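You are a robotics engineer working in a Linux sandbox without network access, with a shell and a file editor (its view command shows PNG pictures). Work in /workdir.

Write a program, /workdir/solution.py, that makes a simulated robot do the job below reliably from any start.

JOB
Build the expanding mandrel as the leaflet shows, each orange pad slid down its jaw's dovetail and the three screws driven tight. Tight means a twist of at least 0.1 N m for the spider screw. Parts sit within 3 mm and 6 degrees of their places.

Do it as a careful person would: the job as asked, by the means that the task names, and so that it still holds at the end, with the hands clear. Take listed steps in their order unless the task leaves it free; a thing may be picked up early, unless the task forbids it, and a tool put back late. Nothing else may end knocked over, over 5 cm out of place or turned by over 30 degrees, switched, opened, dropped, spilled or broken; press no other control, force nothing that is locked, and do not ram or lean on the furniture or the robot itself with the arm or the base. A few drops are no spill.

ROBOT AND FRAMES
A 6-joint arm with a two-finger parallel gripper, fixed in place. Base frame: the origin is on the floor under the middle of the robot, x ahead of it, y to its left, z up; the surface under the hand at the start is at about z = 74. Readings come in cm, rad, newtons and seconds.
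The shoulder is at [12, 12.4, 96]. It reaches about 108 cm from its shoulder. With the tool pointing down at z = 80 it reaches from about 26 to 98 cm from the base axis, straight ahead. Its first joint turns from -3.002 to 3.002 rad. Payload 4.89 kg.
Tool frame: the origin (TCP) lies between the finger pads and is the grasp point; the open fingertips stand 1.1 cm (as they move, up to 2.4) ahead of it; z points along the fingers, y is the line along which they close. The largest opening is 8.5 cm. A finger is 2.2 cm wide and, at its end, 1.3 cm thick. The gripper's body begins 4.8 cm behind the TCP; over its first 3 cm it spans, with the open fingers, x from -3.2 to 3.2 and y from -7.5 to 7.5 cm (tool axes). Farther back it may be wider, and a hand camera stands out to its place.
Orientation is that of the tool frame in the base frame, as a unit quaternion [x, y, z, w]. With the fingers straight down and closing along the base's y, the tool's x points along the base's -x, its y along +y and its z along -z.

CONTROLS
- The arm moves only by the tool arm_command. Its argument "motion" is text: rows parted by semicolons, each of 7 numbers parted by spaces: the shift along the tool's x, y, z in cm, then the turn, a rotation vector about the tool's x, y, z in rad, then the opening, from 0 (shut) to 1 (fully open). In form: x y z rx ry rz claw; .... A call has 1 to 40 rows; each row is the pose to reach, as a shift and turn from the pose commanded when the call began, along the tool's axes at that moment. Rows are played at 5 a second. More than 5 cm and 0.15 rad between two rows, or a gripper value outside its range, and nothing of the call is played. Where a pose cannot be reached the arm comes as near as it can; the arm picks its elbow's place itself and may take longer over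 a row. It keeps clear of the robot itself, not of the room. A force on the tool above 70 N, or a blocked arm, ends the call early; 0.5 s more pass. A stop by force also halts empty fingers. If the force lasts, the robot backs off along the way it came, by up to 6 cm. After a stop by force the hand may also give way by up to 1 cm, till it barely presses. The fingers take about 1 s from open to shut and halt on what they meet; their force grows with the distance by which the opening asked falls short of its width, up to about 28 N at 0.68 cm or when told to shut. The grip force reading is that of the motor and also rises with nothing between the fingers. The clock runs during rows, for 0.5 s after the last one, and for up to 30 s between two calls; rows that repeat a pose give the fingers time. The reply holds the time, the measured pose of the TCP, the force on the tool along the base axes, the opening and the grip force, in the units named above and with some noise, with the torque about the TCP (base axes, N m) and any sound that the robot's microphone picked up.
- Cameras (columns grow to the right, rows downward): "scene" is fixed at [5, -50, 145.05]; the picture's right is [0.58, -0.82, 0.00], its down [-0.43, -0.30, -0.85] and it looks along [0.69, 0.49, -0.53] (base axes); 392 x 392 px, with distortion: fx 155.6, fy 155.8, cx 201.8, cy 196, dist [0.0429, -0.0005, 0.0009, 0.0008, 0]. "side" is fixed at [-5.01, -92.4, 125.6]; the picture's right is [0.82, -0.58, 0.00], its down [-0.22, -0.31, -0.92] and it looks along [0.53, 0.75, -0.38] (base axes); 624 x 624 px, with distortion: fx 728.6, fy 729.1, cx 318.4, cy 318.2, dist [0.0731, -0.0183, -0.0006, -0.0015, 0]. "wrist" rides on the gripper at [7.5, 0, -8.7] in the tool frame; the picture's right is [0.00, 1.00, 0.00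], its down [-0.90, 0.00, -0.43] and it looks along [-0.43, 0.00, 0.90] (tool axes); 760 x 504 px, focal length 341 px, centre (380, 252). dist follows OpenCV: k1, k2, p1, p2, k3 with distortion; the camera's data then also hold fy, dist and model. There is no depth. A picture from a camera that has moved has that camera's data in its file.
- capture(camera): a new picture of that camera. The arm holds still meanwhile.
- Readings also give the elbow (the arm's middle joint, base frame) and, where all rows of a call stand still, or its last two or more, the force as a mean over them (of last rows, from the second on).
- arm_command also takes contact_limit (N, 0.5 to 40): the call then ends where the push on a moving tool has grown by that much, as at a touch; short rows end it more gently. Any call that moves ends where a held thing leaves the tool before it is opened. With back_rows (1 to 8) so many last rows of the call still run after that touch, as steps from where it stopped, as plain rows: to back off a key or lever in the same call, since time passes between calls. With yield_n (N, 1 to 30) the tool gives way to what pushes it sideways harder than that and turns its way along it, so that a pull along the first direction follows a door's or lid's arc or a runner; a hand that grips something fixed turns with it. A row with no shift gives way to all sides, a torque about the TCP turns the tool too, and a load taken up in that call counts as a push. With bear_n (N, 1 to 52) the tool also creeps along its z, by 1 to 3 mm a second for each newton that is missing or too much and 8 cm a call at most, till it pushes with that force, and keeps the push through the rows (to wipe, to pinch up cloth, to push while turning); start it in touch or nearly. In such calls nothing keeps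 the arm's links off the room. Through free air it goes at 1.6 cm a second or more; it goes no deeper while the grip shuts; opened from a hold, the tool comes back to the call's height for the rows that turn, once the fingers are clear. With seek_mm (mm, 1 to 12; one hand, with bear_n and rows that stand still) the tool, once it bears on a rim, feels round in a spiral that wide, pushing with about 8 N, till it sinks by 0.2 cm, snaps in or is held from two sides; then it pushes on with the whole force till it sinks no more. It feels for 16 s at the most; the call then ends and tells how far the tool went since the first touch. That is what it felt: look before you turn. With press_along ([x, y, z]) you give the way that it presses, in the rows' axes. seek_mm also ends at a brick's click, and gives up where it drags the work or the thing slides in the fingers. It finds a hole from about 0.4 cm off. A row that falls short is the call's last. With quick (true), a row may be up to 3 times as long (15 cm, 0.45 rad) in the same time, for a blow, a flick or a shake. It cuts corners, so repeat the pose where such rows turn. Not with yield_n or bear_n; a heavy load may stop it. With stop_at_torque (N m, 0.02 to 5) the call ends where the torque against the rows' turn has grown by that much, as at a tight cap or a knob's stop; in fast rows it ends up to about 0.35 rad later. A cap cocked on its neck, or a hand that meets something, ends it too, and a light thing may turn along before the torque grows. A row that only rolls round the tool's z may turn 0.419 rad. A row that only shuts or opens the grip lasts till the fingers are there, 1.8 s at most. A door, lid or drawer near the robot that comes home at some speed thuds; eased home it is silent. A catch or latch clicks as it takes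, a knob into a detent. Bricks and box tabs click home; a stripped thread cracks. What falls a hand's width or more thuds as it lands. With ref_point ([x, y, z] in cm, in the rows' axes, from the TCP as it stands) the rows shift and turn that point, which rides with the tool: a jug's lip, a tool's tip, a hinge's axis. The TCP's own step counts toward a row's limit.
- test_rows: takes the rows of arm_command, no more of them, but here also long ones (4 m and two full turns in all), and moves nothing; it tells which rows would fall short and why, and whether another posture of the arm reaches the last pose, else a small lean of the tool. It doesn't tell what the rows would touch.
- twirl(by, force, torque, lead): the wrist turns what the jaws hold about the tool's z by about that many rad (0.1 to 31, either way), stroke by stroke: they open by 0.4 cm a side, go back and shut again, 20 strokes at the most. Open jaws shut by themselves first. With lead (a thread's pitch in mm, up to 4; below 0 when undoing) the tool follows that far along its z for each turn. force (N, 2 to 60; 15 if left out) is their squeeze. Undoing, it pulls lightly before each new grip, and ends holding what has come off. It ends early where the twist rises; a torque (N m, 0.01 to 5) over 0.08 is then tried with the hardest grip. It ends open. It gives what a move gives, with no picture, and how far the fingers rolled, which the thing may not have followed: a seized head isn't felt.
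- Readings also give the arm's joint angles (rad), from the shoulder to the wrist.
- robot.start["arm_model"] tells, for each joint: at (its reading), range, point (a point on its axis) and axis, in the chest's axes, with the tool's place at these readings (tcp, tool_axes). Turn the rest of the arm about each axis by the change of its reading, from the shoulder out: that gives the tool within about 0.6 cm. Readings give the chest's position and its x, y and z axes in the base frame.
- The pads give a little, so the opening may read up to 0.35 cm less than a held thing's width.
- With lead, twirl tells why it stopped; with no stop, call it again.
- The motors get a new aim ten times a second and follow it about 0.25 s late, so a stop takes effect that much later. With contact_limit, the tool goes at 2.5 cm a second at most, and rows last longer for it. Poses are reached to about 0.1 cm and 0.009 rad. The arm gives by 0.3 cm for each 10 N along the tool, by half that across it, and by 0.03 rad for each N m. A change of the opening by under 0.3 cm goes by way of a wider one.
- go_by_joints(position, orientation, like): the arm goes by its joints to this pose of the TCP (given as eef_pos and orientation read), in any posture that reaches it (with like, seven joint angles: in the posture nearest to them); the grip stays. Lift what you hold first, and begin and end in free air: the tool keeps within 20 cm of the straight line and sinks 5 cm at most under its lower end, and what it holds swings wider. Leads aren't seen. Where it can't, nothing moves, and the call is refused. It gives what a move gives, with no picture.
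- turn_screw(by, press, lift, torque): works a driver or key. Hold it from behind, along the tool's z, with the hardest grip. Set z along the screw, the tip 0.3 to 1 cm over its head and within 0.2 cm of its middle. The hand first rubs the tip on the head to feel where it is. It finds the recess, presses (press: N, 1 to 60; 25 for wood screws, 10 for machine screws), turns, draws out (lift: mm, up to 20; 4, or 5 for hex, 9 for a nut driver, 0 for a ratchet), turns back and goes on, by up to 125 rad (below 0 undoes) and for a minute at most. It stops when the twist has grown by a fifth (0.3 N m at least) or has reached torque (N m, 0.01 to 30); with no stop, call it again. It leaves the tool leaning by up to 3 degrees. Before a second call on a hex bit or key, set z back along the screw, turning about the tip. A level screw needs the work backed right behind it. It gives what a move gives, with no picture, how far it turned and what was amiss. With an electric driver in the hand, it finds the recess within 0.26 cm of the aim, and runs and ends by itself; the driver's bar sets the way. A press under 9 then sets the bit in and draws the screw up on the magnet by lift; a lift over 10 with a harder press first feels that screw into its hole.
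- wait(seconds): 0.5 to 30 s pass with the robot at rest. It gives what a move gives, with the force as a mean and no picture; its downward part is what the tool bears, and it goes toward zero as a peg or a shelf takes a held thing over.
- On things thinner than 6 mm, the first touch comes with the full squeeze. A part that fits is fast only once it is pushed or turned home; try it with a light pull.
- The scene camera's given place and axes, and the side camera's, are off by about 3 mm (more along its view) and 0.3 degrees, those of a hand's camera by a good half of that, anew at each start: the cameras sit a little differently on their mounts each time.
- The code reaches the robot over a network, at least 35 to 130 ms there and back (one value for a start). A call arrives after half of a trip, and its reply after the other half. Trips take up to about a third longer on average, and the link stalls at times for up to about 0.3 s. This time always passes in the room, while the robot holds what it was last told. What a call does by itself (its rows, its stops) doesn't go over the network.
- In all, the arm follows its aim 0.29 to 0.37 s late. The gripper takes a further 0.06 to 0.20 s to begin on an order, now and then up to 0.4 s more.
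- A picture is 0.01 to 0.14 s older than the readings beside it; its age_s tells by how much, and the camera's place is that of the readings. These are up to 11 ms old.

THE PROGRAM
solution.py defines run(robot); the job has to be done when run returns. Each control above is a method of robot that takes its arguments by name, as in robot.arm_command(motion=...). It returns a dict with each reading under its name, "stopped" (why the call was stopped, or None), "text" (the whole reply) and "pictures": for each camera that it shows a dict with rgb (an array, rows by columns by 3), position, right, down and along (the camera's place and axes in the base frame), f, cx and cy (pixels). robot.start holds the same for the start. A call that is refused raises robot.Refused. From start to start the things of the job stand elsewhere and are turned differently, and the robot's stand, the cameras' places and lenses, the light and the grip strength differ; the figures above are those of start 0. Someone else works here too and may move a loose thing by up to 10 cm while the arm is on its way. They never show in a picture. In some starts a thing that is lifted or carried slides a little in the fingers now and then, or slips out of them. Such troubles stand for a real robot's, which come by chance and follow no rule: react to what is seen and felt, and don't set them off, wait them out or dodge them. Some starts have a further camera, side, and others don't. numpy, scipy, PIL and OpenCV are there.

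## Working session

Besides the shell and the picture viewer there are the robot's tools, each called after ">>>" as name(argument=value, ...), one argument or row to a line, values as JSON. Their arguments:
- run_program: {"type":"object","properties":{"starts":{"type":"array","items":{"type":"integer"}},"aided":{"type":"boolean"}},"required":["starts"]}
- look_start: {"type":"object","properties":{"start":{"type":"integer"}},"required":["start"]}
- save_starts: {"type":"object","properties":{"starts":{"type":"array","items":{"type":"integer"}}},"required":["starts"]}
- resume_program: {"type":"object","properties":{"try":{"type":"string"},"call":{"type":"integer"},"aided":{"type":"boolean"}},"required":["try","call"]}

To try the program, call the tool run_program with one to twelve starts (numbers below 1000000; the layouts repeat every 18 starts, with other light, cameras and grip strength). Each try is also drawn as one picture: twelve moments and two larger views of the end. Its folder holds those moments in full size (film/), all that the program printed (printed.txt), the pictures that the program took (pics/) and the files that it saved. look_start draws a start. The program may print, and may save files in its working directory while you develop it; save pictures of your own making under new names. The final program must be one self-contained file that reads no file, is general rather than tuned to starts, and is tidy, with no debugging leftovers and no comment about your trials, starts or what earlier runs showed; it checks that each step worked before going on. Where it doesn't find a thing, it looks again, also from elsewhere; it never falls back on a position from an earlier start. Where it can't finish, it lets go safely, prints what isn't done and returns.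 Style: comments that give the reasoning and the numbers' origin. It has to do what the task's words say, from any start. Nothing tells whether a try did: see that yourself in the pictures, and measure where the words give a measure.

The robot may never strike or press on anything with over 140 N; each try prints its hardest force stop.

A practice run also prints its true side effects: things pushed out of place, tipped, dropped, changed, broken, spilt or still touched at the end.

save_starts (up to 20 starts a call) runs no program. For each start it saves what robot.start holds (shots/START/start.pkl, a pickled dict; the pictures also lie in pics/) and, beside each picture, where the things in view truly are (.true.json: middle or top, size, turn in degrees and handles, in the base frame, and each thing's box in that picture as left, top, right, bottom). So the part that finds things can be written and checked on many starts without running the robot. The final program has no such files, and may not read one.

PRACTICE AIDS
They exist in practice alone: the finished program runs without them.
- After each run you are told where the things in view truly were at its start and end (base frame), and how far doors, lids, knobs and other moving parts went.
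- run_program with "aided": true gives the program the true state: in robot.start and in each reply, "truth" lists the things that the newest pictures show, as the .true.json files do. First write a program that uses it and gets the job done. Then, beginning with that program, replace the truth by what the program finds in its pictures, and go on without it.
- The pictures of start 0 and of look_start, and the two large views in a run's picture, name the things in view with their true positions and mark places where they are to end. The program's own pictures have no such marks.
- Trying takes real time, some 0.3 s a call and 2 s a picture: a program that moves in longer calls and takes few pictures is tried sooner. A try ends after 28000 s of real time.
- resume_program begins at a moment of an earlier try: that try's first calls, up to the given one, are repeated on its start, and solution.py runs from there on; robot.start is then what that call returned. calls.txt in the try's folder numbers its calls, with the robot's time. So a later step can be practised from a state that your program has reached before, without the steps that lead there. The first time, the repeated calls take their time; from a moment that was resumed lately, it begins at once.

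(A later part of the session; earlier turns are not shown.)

```bash
cd /workdir && ls && wc -l src/* && ls tries 2>/dev/null | tail -20
```

```text
body.py
build.sh
lib2.py
lib3.py
lib_motion.py
pics
runs
shots
solution.py
src
start0
tmp
xlib.py
    97 src/00_head.py
   247 src/10_shapes.py
   312 src/20_vision.py
    89 src/25_fallen.py
   255 src/30_world.py
   163 src/40_arm.py
   249 src/50_plan.py
   675 src/60_job.py
    85 src/dev.py
  2172 total
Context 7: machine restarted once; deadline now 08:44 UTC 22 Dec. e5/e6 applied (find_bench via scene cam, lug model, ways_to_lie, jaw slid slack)
tmp/inject.py appended to dev build = random drops (stress test). Run 029
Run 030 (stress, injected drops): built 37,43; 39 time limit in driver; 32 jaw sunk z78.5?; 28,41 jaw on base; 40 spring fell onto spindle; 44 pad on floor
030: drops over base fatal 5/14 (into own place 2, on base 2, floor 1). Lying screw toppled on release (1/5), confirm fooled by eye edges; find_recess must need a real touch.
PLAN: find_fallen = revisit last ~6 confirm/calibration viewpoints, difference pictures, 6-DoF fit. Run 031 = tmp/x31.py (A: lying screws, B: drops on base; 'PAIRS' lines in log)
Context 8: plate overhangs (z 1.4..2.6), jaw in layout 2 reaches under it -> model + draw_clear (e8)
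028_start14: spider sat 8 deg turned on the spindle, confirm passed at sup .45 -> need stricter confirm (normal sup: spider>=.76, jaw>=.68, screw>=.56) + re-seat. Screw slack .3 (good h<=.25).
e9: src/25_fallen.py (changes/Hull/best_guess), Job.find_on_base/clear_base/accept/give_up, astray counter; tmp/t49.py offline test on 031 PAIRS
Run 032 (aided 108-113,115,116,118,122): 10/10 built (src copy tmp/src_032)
```

```bash
cd /workdir && cat src/00_head.py src/10_shapes.py src/20_vision.py
```

```text
"""Build the expanding mandrel: spring, six jaws, six pads, cone, spider, three screws.

The wrist camera finds every thing by matching a solid model of it to the picture. The same
solids serve to plan grasps and paths that keep clear of the neighbours. Each part is looked at
again just before it is gripped, is lowered into its place by feel, and is checked in a picture.

Lengths are in cm, angles in rad, forces in N. A pose is a 4 x 4 matrix in the robot's base frame.
"""
import heapq
from collections import namedtuple
from functools import lru_cache
from itertools import product

import cv2
import numpy as np
from scipy.ndimage import gaussian_filter
from scipy.spatial import ConvexHull
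from scipy.spatial.transform import Rotation

TABLE = 74.0  # height of the work surface, as the task gives it
EX, EY, UP = np.eye(3)


class Failure(Exception):
    """A step that can't be finished."""


# ---------------------------------------------------------------------------------------------
# Poses
# ---------------------------------------------------------------------------------------------

def unit(v):
    return v / (np.linalg.norm(v, axis=-1, keepdims=True) + 1e-12)


def wrap(angle):
    return (angle + np.pi) % (2 * np.pi) - np.pi


def turn(vector):
    """The matrix of a rotation vector."""
    return cv2.Rodrigues(np.asarray(vector, float))[0]


def turn_vector(matrix):
    return Rotation.from_matrix(matrix).as_rotvec()


def pose(position=(0, 0, 0), axes=np.eye(3)):
    matrix = np.eye(4)
    matrix[:3, :3], matrix[:3, 3] = axes, position
    return matrix


def level(x, y, z, yaw=0.0):
    """The pose at a point that is turned about the vertical alone."""
    return pose((x, y, z), turn(yaw * UP))


def spins(frame, count):
    """Copies of a pose, evenly turned round its own z axis."""
    return [frame @ level(0, 0, 0, 2 * np.pi * k / count) for k in range(count)]


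def shifted(frame, shift):
    return pose(frame[:3, 3] + shift, frame[:3, :3])


def inverse(frame):
    return pose(-frame[:3, :3].T @ frame[:3, 3], frame[:3, :3].T)


def apply(frame, points):
    return np.asarray(points, float) @ frame[:3, :3].T + frame[:3, 3]


def distance(a, b):
    """The level distance between the origins of two poses."""
    return np.linalg.norm(a[:2, 3] - b[:2, 3])


def tool_axes(yaw, pitch=0.0):
    """Fingers down with the camera toward `yaw`; `pitch` swings them away from the camera."""
    return turn(yaw * UP) @ np.diag([1.0, -1.0, -1.0]) @ turn(-pitch * EY)


def tool_angles(frame):
    """The yaw and pitch of a tool pose whose fingers close along a level line."""
    yaw = np.arctan2(frame[0, 1], -frame[1, 1])
    return yaw, np.arctan2(-frame[:2, 2] @ (np.cos(yaw), np.sin(yaw)), -frame[2, 2])


def angle_between(a, b):
    """By how much two poses are turned against each other."""
    return np.arccos(np.clip((np.trace(a[:3, :3].T @ b[:3, :3]) - 1) / 2, -1, 1))


# ---------------------------------------------------------------------------------------------
# Solid models. The sizes were measured on the parts, by close pictures and by touch.
# ---------------------------------------------------------------------------------------------

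def box(x0, x1, y0, y1, z0, z1):
    return np.array(list(product((x0, x1), (y0, y1), (z0, z1))), float)


def prism(outline, z0, z1):
    return np.array([(x, y, z) for x, y in outline for z in (z0, z1)], float)


def circle(radius, z, x=0.0, y=0.0, sides=20):
    angles = 2 * np.pi * np.arange(sides) / sides
    radius *= 1 + (np.pi / sides) ** 2 / 3  # so that the polygon has that radius on average
    return np.column_stack([x + radius * np.cos(angles), y + radius * np.sin(angles),
                            np.full(sides, z)])


def cylinder(radius, z0, z1, x=0.0, y=0.0, sides=20):
    return np.vstack([circle(radius, z, x, y, sides) for z in (z0, z1)])


def around(points, count, start=0.0):
    """Copies of the points, evenly spaced round the z axis."""
    return [points @ turn((start + 2 * np.pi * k / count) * UP).T for k in range(count)]


def line_samples(a, b, spacing):
    """Rows of point and direction along a line."""
    count = max(1, round(np.linalg.norm(b - a) / spacing))
    share = (np.arange(count)[:, None] + 0.5) / count
    return np.hstack([a + share * (b - a), np.tile(unit(b - a), (count, 1))])


class Shape:
    """A union of convex solids, each given by its corners, with its origin under its middle.

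    marks:  closed lines on its faces that show in a picture, such as the rims of holes.
    vague:  solids that take up room but whose edges and colour are no good for measuring.
    colour: its colour class (see View); if `shiny`, only faces that look up show it.
    spin:   the turn about its z after which it looks the same, 0 for a round thing.
    downs:  for each way in which it can lie, the rough direction that then points down.
    """

    def __init__(self, solids, marks=(), vague=(), colour='grey', shiny=False,
                 spin=2 * np.pi, downs=(-UP,)):
        self.colour, self.shiny, self.spin = colour, shiny, spin
        self.solids = list(solids) + list(vague)
        self.corners = np.vstack(self.solids)
        self.middle = (self.corners.min(0) + self.corners.max(0)) / 2
        self.radius = np.linalg.norm(self.corners - self.middle, axis=1).max()
        spacing = np.clip(self.radius / 12, 0.1, 0.4)
        planes, faces, edges, skeleton = [], [], [], [self.corners]
        for index, corners in enumerate(self.solids):
            hull = ConvexHull(corners)
            skeleton += [samples[:, :3] for samples in self._edge_samples(hull, 0.7)]
            first = np.unique(hull.equations.round(4) + 0.0, axis=0, return_index=True)[1]
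            planes.append(hull.equations[first])
            faces.append(self._face_numbers(index, planes[-1]))
            if index < len(solids):
                edges += self._edge_samples(hull, spacing)
        self.planes, self.skeleton = np.vstack(planes), np.vstack(skeleton)
        self.faces = np.unique(np.concatenate(faces), return_inverse=True)[1]
        self.starts = np.cumsum([0] + [len(p) for p in planes])
        self.first_vague = self.starts[len(solids)]
        plain = sum(len(e) for e in edges)
        edges += [line_samples(a, b, spacing) for m in marks for a, b in zip(m, np.roll(m, 1, 0))]
        self.edges = np.vstack(edges)
        self.is_mark = np.arange(len(self.edges)) >= plain
        self.rests = [self._rest(unit(np.array(down, float))) for down in downs]

    @staticmethod
    def _face_numbers(index, planes):
        """One number for planes that coincide, and one for all facets of a rounded wall."""
        alike = (planes[:, :3] @ planes[:, :3].T > np.cos(0.35)).sum(1) > 1
        return [-1 - index if rounded else abs(hash(tuple(plane.round(3))))
                for plane, rounded in zip(planes, alike)]

    @staticmethod
    def _edge_samples(hull, spacing):
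        samples = []
        for i, neighbours in enumerate(hull.neighbors):
            for k, j in enumerate(neighbours):
                if i < j and hull.equations[i, :3] @ hull.equations[j, :3] < 1 - 1e-6:
                    a, b = hull.points[np.delete(hull.simplices[i], k)]
                    samples.append(line_samples(a, b, spacing))
        return samples

    def _rest(self, down):
        """The pose in which it lies on z = 0 with the nearest flat of its hull down."""
        flats = ConvexHull(self.corners).equations
        flat = flats[np.argmax(flats[:, :3] @ down)]
        axis = np.cross(flat[:3], -UP)
        axis = unit(axis) if np.linalg.norm(axis) > 1e-6 else EY
        axes = turn(axis * np.arccos(np.clip(-flat[2], -1, 1)))
        middle = axes @ self.middle if flat[2] > -0.99 else np.zeros(3)
        return pose((-middle[0], -middle[1], -flat[3]), axes)

    def cast(self, origin, rays):
        """For rays from one point: how many ray lengths to the surface, and which plane it is."""
        rate = (self.planes[:, :3] @ rays.T).astype(np.float32)
        rate[abs(rate) < 1e-9] = 1e-9
        reach = -(self.planes[:, :3] @ origin + self.planes[:, 3]).astype(np.float32)[:, None] / rate
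        entry, leave = np.where(rate < 0, reach, -np.inf), np.where(rate > 0, reach, np.inf)
        depth, plane = np.full(len(rays), np.inf), np.full(len(rays), -1)
        for a, b in zip(self.starts, self.starts[1:]):
            near = entry[a:b].max(0)
            hit = (near < leave[a:b].min(0)) & (near < depth) & (near > 0)
            depth[hit], plane[hit] = near[hit], a + entry[a:b, hit].argmax(0)
        return depth, plane

    def clearance(self, points):
        """A lower bound on each point's distance from the shape; negative inside it."""
        heights = self.planes[:, :3] @ points.T + self.planes[:, 3:]
        return np.maximum.reduceat(heights, self.starts[:-1]).min(0)


# Heights over the table and radii of the mandrel's base. Its x axis points at a post.
PLATE, RIM, POST, SPINDLE = 2.6, 3.27, 8.48, 10.7
PLATE_RADIUS, POST_RADIUS = 9.97, 7.0
JAW_RADIUS = 6.43  # a jaw's middle has play from 6.29 to 6.57 in its pocket
LEDGE = 0.8  # the step on a jaw on which its pad comes to rest
EYE = 0.6  # thickness of the spider's arms
HOLDER, BIT_TO_TOP = 6.9, 22.1  # height of the driver's block, and the driver's length


def _pad_solids():
    arc = [(np.sqrt(100 - y * y) - 9, y) for y in np.linspace(-2.1, 2.1, 7)]
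    back = prism(arc + [(-0.3, 2.1), (-0.3, -2.1)], 0, 3.4)
    lip = prism([(-1, 0.51), (-1, 2.1), (-0.3, 2.1), (-0.3, 0.91)], 0, 3.4)
    return [back, lip, lip * (1, -1, 1)]


def _jaw_solids():
    body = np.array([(x, y, z) for x, z in ((-2.6, 0), (-1.64, 4.2), (1.36, 4.2), (1.36, 0))
                     for y in (-1.18, 1.18)])
    rail = np.array([(x, s * y, z) for s in (-1, 1) for x, y, z in (
        (1.36, 0.35, LEDGE), (2.05, 0.75, LEDGE), (1.36, 0.35, 3.5), (2.05, 0.75, 3.5),
        (1.36, 0.15, 4.1), (1.85, 0.45, 4.1))])
    return [body, box(1.36, 2.6, -1.18, 1.18, 0, LEDGE), rail]


# The plate stands 1.4 cm off the bench, so low things can reach under its edge.
_PLATE, _UNDER_PLATE = cylinder(PLATE_RADIUS, 1.4, PLATE, sides=60), cylinder(9.3, 0, 1.4)

SHAPES = {
    'plate': Shape([_PLATE], vague=[_UNDER_PLATE], shiny=True, spin=0),
    'base': Shape(
        [_PLATE] + around(cylinder(0.67, PLATE, POST, POST_RADIUS), 3),
        marks=around(circle(0.38, POST, POST_RADIUS), 3) + [circle(0.46, SPINDLE)],
        vague=[_UNDER_PLATE, cylinder(0.68, PLATE, SPINDLE, sides=10),
               box(-1.35, 1.35, -12.45, 12.45, 0, 0.6), box(-0.65, 0.65, -11.9, 11.9, 0, 1)]  # lugs
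        + around(box(3.4, 9.75, -1.55, 1.55, PLATE, RIM), 6, np.pi / 6), shiny=True),  # pockets
    'holder': Shape([box(-3.5, 3.5, -5.25, 5.25, 0, HOLDER)], marks=[circle(0.45, HOLDER)],
                    vague=[box(-1.3, 1.3, -7.7, 7.7, 0, 0.8)], colour='wood', spin=np.pi),
    'driver': Shape(
        [prism([(s * x, t * y) for x, y in ((2.2, 1.7), (1.9, 2.05)) for s in (-1, 1)
                for t in (-1, 1)], 12.0, BIT_TO_TOP - 0.15)],
        vague=[box(-3.2, 2.1, -0.6, 0.6, 9.6, 11.2), cylinder(1.3, 8.5, 12, sides=8),
               cylinder(0.35, 0, 8.5, sides=6)],  # bar, chuck and bit
        colour='yellow', downs=(-UP, EX)),  # lying on -x would push the bar's red end in
    'leaflet': Shape([np.array([(x, y, z) for x, z in ((0, 0), (15, 27), (17, 27), (17, 0))
                                for y in (-21, 21)], float)]),
    'wall': Shape([box(18, 24, -70, 70, 0, 90)]),  # in the leaflet's frame: the bench's back
    'strip': Shape([box(-6.5, 6.5, -1.5, 1.5, 0, 1)], spin=np.pi),
    'spring': Shape([cylinder(1.22, 0, 1.8)], colour='green', spin=0, downs=(-UP, EX)),
    'jaw': Shape(_jaw_solids(), shiny=True, downs=(-UP, EY, -EY, -EX, (1, 0, 0.2), UP)),
    'pad': Shape(_pad_solids(), colour='orange', downs=(-UP, -EX, EX, EY)),
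    'cone': Shape([np.vstack([circle(4.05, 0, sides=36), circle(4.5, 2.24, sides=36)]),
                   cylinder(1.8, 2.24, 4.0)], marks=[circle(0.75, 4.0)], shiny=True, spin=0),
    'spider': Shape(
        [cylinder(1.7, 0, 1.8)] + around(box(1, 6.6, -0.77, 0.77, 0, EYE), 3)
        + around(cylinder(0.95, 0, EYE, POST_RADIUS), 3),
        marks=[circle(0.76, 1.8)], colour='blue', spin=2 * np.pi / 3),
    'screw': Shape([np.vstack([cylinder(0.53, 1.4, 1.7), circle(0.42, 1.8)]),
                    cylinder(0.28, 0, 1.4)], spin=0, downs=(-UP, (1, 0, -0.2))),
}

FULLY_OPEN = 8.5
GAPS = (0, 1.1, 2.4, 3.4, 4.2, 6, 7.3, FULLY_OPEN)


def tip_depth(gap):
    """How far the fingertips stand ahead of the TCP; the fingers swing back as they open."""
    return np.interp(gap, GAPS, (2.38, 2.43, 2.4, 2.31, 2.22, 1.87, 1.53, 1.1))


@lru_cache(maxsize=None)
def hand_shape(gap):
    """The gripper at an opening, in the tool frame."""
    half, tip = gap / 2, tip_depth(gap)
    link = np.interp(gap, GAPS, (-0.25, -0.44, -0.75, -1.05, -1.35, -2.1, -2.8, -3.5))
    finger = [box(-1.1, 1.1, half, half + 0.65, tip - 0.6, tip),
              box(-1.1, 1.1, half, half + 1.3, tip - 3.8, tip - 0.6),
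              box(-1.3, 1.3, half + 0.3, half + 3.2, -5, tip - 3.3),
              box(-1.95, 1.95, half, half + 1.6, -5, tip - 3.75),
              box(-0.5, 0.5, half + 2.4, half + 3.95, -5, link)]
    body = [box(-1, 1, -7.5, 7.5, -9.5, -4.8), box(-0.7, 0.7, 5.9, 7.5, -4.8, -3.5),
            box(-0.7, 0.7, -7.5, -5.9, -4.8, -3.5), box(-3.2, 3.2, -3.8, 3.8, -10, -4.8),
            cylinder(4, -20, -10, sides=8), box(-5.5, -3, -1.8, 1.8, -12, -8.4),
            box(3, 10, -2.3, 2.3, -13, -8.4)]  # the last is the camera
    return Shape(finger + [solid * (1, -1, 1) for solid in finger] + body)


class Thing:
    """A shape at a pose. `sight` tells how well it was seen, `tries` how often it was tackled."""

    def __init__(self, kind, frame, shape=None):
        self.kind, self.pose, self.shape = kind, frame, shape or SHAPES[kind]
        self.sight, self.tries = 0.0, 0

    @property
    def middle(self):
        return apply(self.pose, self.shape.middle)

    @property
    def rest(self):
        """The number of the way in which it lies; 0 is upright."""
        return np.argmax([rest[2, :3] @ self.pose[2, :3] - 0.3 * (k == 0)
                          for k, rest in enumerate(self.shape.rests)])

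    def at(self, frame):
        return Thing(self.kind, frame, self.shape)

    def cast(self, origin, rays):
        return self.shape.cast(apply(inverse(self.pose), origin), rays @ self.pose[:3, :3])

    def shows_colour(self, plane):
        """Which of these planes (-1: none) are sure to show the colour of the shape."""
        rise = self.shape.planes[:, :3] @ self.pose[2, :3]
        return (plane >= 0) & (plane < self.shape.first_vague) & (
            (rise[plane] > 0.9) | (not self.shape.shiny))


def hidden(things, eye, points):
    """Which of the points lie behind one of the things, as seen from the eye."""
    rays, behind = points - eye, np.zeros(len(points), bool)
< truncated lines 336-379 >
... not free."""
        pixels = np.clip(self.project(points), 0, self.size - 1).astype(int)
        return self.free[pixels[..., 1], pixels[..., 0]]

    def scale(self, points):
        """Pixels to the cm at these points."""
        return self.f / np.maximum(np.linalg.norm(points - self.position, axis=-1), 1.0)

    def pixel_grid(self, step=1):
        return np.dstack(np.meshgrid(*[np.arange(step / 2, n, step) for n in self.size]))

    def unhidden(self, hand):
        """The pixels that are more than 8 px from the hand and 4 px from the border."""
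        pixels = self.pixel_grid(4)
        plane = hand.cast(self.position, self.rays(pixels.reshape(-1, 2)))[1]
        free = cv2.erode(np.uint8(plane.reshape(pixels.shape[:2]) < 0), np.ones((5, 5)))
        free[[0, -1]] = free[:, [0, -1]] = 0
        return cv2.resize(free, tuple(map(int, self.size)), interpolation=cv2.INTER_NEAREST) > 0


def log_colours(rgb):
    """Lightness, warmth (red against blue) and greenness. As logs, they only shift with the light."""
    red, green, blue = np.log(cv2.GaussianBlur(np.float32(rgb), (0, 0), 0.8) + 4).transpose(2, 0, 1)
    return green, red - blue, green - (red + blue) / 2


class View(Camera):
    """A picture with its camera, and its pixels sorted into colour classes."""

    def __init__(self, picture, tint, free=None, mount_error=np.zeros(6)):
        self.picture, self.given = picture, camera_pose(picture)
        super().__init__(picture, self.given, free)
        self.correct(mount_error)
        self.rgb = cv2.GaussianBlur(picture['rgb'].astype(np.float32), (0, 0), 0.5)
        classes = self._sort_colours(*log_colours(picture['rgb']), tint)
        self.classes = {name: mask & self.free for name, mask in classes.items()}

    def correct(self, mount_error):
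        """Allow for the shift and turn by which the camera sits off its given place."""
        frame = self.given @ pose(mount_error[:3], turn(mount_error[3:]))
        self.position, self.axes = frame[:3, 3], frame[:3, :3]

    def _sort_colours(self, light, warm, green, tint):
        """Colours are taken against the table's own, so the camera's cast drops out."""
        tan = (abs(warm - tint) < 0.09) & (abs(green) < 0.1) & (light > 3.7) & self.free

        def against_table(values, usual):
            """The values less those of the table nearby; lamps tint it unevenly."""
            typical = np.median(values[tan]) if tan.mean() > 0.01 else usual
            small = [cv2.GaussianBlur(cv2.resize(a.astype(np.float32), None, fx=1 / 8, fy=1 / 8,
                                                 interpolation=cv2.INTER_AREA), (0, 0), 5)
                     for a in ((values - typical) * tan, tan)]
            return values - typical - cv2.resize(small[0] / (small[1] + 0.02), values.shape[::-1])

        lit = self.rgb.max(2) > 23  # darker pixels are too grainy to have a colour
        warm, green = against_table(warm, tint), against_table(green, 0.0)
        self.warm, self.light = warm, against_table(light, np.median(light))
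        # The spring is hollow and open between its coils, so its outline is filled in.
        coils = cv2.morphologyEx(np.uint8((green > 0.16) & (warm < 0.1) & lit), cv2.MORPH_CLOSE,
                                 np.ones((5, 5)))
        for outline in cv2.findContours(coils, cv2.RETR_EXTERNAL, cv2.CHAIN_APPROX_SIMPLE)[0]:
            cv2.fillConvexPoly(coils, cv2.convexHull(outline), 1)
        plain = coils == 0
        # Typical warmth against the table: steel -0.3, spider -0.8, pads 1.2, the block 0.4.
        return {
            'table': plain & (abs(warm) < 0.1) & (abs(green) < 0.05) & (abs(self.light + 0.1) < 0.6),
            'grey': plain & (warm < -0.11) & (warm > -0.6) & (abs(green) < 0.13),
            'blue': (warm < -0.55) & (green < 0.15) & (self.light > -0.5),
            'green': ~plain,
            'orange': (warm > 0.6) & (green < -0.05),
            'wood': (warm > 0.15) & (warm < 0.9) & (green > -0.05) & (green < 0.16) & lit,
            'yellow': (warm > 0.7) & (green > 0.16) & lit,
        }

    @staticmethod
    def sample(image, pixels, method=cv2.INTER_LINEAR):
        grid = (pixels - 0.5).astype(np.float32).reshape(len(pixels), -1, 2)
        values = cv2.remap(np.asarray(image, np.float32), grid, None, method)
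        return values.reshape(pixels.shape[:-1] + image.shape[2:])

    def cover(self, things, margin=0.0):
        """The pixels that the things cover, with a margin in cm."""
        mask = np.zeros(self.rgb.shape[:2], np.uint8)
        for thing in things:
            width = max(1, round(2 * margin * self.scale(thing.middle)))
            for corners in thing.shape.solids:
                pixels = np.clip(self.project(apply(thing.pose, corners)) - 0.5, -8000, 8000)
                outline = cv2.convexHull(np.round(pixels).astype(np.int32))
                cv2.fillConvexPoly(mask, outline, 1)
                cv2.polylines(mask, [outline], True, 1, min(width, 60))
        return mask > 0


def seen_edges(view, thing, others=()):
    """Points and directions on those edges of the thing that this view shows plainly."""
    shape = thing.shape
    points, along = apply(thing.pose, shape.edges[:, :3]), shape.edges[:, 3:] @ thing.pose[:3, :3].T
    keep = view.shows(points) & ~hidden((thing, *others), view.position, points)
    points, along, is_mark = points[keep], along[keep], shape.is_mark[keep]
    pixels = view.project(points)
    tangent = view.project(points + 0.01 * along) - pixels
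    normal = unit(tangent[:, ::-1] * (-1, 1))
    # An edge is plain if it bounds the coloured area, or parts two faces that are both 3 px wide.
    probes = pixels + np.array([-3, -0.4, 0.4, 3])[:, None, None] * normal
    plane = thing.cast(view.position, view.rays(probes.reshape(-1, 2)))[1].reshape(4, -1)
    face, coloured = np.where(plane < 0, -1, shape.faces[plane]), thing.shows_colour(plane)
    wide = (face[0] == face[1]) & (face[2] == face[3]) & (face[1] != face[2])
    bounds = (coloured[0] == coloured[1]) & (coloured[2] == coloured[3]) & (coloured[1] != coloured[2])
    keep = (wide | bounds | is_mark) & (np.linalg.norm(tangent, axis=1) > 0.003 * view.scale(thing.middle))
    return points[keep], normal[keep], (bounds | is_mark)[keep]


def match_edges(view, points, normal, reach):
    """How many px along its normal the picture's edge lies from each point, and how strong."""
    offsets = np.arange(-reach - 0.5, reach + 0.51, 0.25)
    side = normal[:, ::-1] * (-1, 1)
    pixels = (view.project(points)[:, None, None] + offsets[:, None, None] * normal[:, None, None]
              + np.array([-1, 0, 1])[:, None] * side[:, None, None])
    profile = view.sample(view.rgb, pixels, cv2.INTER_CUBIC).mean(2)
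    slope, offsets = np.linalg.norm(profile[:, 4:] - profile[:, :-4], axis=2), offsets[2:-2]
    before, here, after = slope[:, :-2], slope[:, 1:-1], slope[:, 2:]
    peaks = here * (here >= before) * (here > after) * np.exp(-(offsets[1:-1] / reach) ** 2)
    best = np.arange(len(points)), peaks.argmax(1)
    before, here, after = before[best], here[best], after[best]
    between = np.clip((before - after) / np.minimum(2 * (before + after - 2 * here), -1e-6), -1, 1)
    # Grain makes steps of up to 4 grey levels a pixel; from 20 on an edge counts in full.
    strength = np.clip((here - 4) / 16, 0, 1) * (peaks[best] > 0)
    return offsets[1:-1][best[1]] + 0.25 * between, strength


def edge_equations(view, thing, reach, others):
    """Misses in px, their weights, and their rates with a motion of the thing or the camera."""
    points, normal, sure = seen_edges(view, thing, others)
    if not len(points):
        return np.zeros(0), np.zeros(0), np.zeros((0, 6)), np.zeros((0, 6)), np.zeros(0)
    miss, strength = match_edges(view, points, normal, reach)
    local = (points - view.position) @ view.axes
    rate = np.column_stack([normal, -(normal * local[:, :2]).sum(1) / local[:, 2]])
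    rate *= view.f / local[:, 2:]
    world = rate @ view.axes.T
    worth = np.where(sure, 1.0, 0.35)
    return (miss, strength * worth, np.hstack([world, np.cross(points - thing.middle, world)]),
            -np.hstack([rate, np.cross(local, rate)]), worth)


def robust_solve(rates, miss, weight, reach, stiffness, offset=0.0):
    """Least squares that discount outliers; `stiffness` holds `offset` + result near zero."""
    step = np.zeros(rates.shape[1])
    for k in range(8):
        spread = max(0.35, reach / (1 + k))
        trust = weight / (1 + ((miss - rates @ step) / spread) ** 2)
        step = np.linalg.solve(rates.T @ (rates * trust[:, None]) + np.diag(stiffness),
                               rates.T @ (trust * miss) - stiffness * offset)
    return step


def moved(thing, motion):
    """The thing's pose after a shift and a turn about its middle."""
    return pose(thing.middle + motion[:3], turn(motion[3:])) @ shifted(thing.pose, -thing.middle)


def all_equations(views, thing, reach, others):
    return map(np.concatenate, zip(*[edge_equations(view, thing, reach, others) for view in views]))


def fit(views, thing, reach, others=(), freedom=ON_TABLE):
    """Move the thing, by about `reach` cm at most, onto the edges that the pictures show.

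    Returns the share of its edges that are then borne out.
    """
    wide = max(2.0, reach * max(view.scale(thing.middle) for view in views))
    for px in (wide, max(2.0, wide * 0.6), max(1.5, wide * 0.3), 1.5):
        miss, weight, rates, _, worth = all_equations(views, thing, px, others)
        if len(miss) < 8:
            return 0.0
        step = robust_solve(rates @ freedom, miss, weight, px, np.full(freedom.shape[1], 20.0))
        thing.pose = moved(thing, freedom @ step)
    return (weight * (abs(miss - rates @ freedom @ step) < 1)).sum() / worth.sum()


def calibrate(views, base, others, error):
    """The camera's mounting error, with the base's pose, from views of it from several sides."""
    # The mount is good to about 2 mm and 0.2 degrees; an edge to about 1 px.
    stiffness = np.r_[np.ones(3), np.full(3, 1 / 0.2 ** 2), np.full(3, 1 / 0.0035 ** 2)]
    for px in (7, 5, 3, 2, 1.5, 1.5):
        miss, weight, rates, camera, _ = all_equations(views, base, px, others)
        step = robust_solve(np.hstack([rates @ ON_TABLE, camera]), miss, weight, px, stiffness,
                            np.r_[np.zeros(3), error])
        base.pose, error = moved(base, ON_TABLE @ step[:3]), error + step[3:]
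        for view in views:
            view.correct(error)
    return error


def plane_grid(middle, half, count):
    """A square of points on the level through `middle`; rows run along y, columns along x."""
    steps = np.linspace(-half, half, count)
    return middle + steps[None, :, None] * EX + steps[:, None, None] * EY


def footprint(view, thing, grid):
    """Where on the grid the thing appears at all, and where it is sure to show its colour."""
    plane = thing.cast(view.position, grid.reshape(-1, 3) - view.position)[1].reshape(grid.shape[:2])
    return plane >= 0, thing.shows_colour(plane), plane


def agreement(view, thing, evidence):
    """Of the area where the thing should show its colour, the shares that bear it out, that speak
    against it and that can't tell (evidence 1, -1 and 0); and that colour's share round about."""
    grid = plane_grid(thing.middle, thing.shape.radius * 1.3 + 0.3, 44)
    whole, sure, _ = footprint(view, thing, grid)
    seen = view.sample(evidence, view.project(grid), cv2.INTER_NEAREST)
    inner, outer = (cv2.dilate(whole.astype(np.uint8), np.ones((n, n))) > 0 for n in (3, 7))
    return [part[area].sum() / max(area.sum(), 1) for part, area in (
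        (seen == 1, sure), (seen == -1, sure), (seen == 0, sure), (seen == 1, outer & ~inner))]


def unevenness(view, thing, grid, known):
    """How much the picture's colour varies within each face of the thing, and round it."""
    plane = footprint(view, thing, grid)[2]
    face = np.where(plane < 0, 0, thing.shape.faces[plane] + 1)[known]
    pixels = view.project(grid)
    total = 0.0
    for image, weight in ((view.light, 1.0), (view.warm, 3.0)):
        values = view.sample(image, pixels)[known]
        means = np.bincount(face, values) / np.maximum(np.bincount(face), 1)
        total += weight * abs(values - means[face]).mean()
    return total


def search(view, kind, near, span, evidence, others=()):
    """The pose on the table, within `span` of a point, in which that kind best explains the view.

    Every way of lying and every turn is slid over the colour evidence; the best few are fitted
    to the edges, and the one whose faces then part the picture most cleanly is returned.
    """
    shape = SHAPES[kind]
    cell, size = shape.radius / 13, 16
    spread = int(np.ceil(span / cell))
    candidates = []
    for lying in shape.rests:
        height = TABLE + apply(lying, shape.middle)[2]
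        middle = np.array([*near[:2], height])
        grid = plane_grid(middle, size * cell, 2 * size + 1)
        area = view.project(plane_grid(middle, (size + spread) * cell, 2 * (size + spread) + 1))
        seen = view.sample(evidence, area)
        period = shape.spin if abs(lying[2, 2]) > 0.99 else 2 * np.pi
        for yaw in np.arange(0, max(period, 0.1), np.pi / 18):
            thing = Thing(kind, level(0, 0, TABLE, yaw) @ lying)
            thing.pose = shifted(thing.pose, middle - thing.middle)
            whole, sure, _ = footprint(view, thing, grid)
            band = (cv2.dilate(whole.astype(np.uint8), np.ones((5, 5))) > 0) & ~whole
            gain = np.float32(sure + 0.6 * (whole & ~sure) - 0.5 * band)
            score = (cv2.matchTemplate(np.maximum(seen, 0), gain, cv2.TM_CCORR)
                     + cv2.matchTemplate(np.minimum(seen, 0), np.float32(sure), cv2.TM_CCORR))
            _, best, _, (i, j) = cv2.minMaxLoc(score)
            thing.pose = shifted(thing.pose, np.array([i - spread, j - spread, 0]) * cell)
            candidates.append((best, thing))
    candidates.sort(key=lambda c: -c[0])
    top, distinct = candidates[0][0], []
    for score, thing in candidates:
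        if score > 0.7 * top and len(distinct) < 10 and not any(
                t.rest == thing.rest and angle_between(t.pose, thing.pose) < 0.45
                for t in distinct):
            distinct.append(thing)
    if not distinct:
        return None, 0.0
    grid = plane_grid(distinct[0].middle, shape.radius * 1.2, 64)
    known = view.sample(abs(evidence), view.project(grid), cv2.INTER_NEAREST) == 1
    if known.sum() < 200:
        return None, 0.0
    support = np.array([fit([view], thing, 2 * cell, others) for thing in distinct])
    uneven = np.array([unevenness(view, thing, grid, known) for thing in distinct])
    # Parts are laid out upright, so another way of lying has to do clearly better.
    merit = support - 2 * np.log(uneven) - [0.15 * (thing.rest > 0) for thing in distinct]
    return distinct[merit.argmax()], support[merit.argmax()]
```

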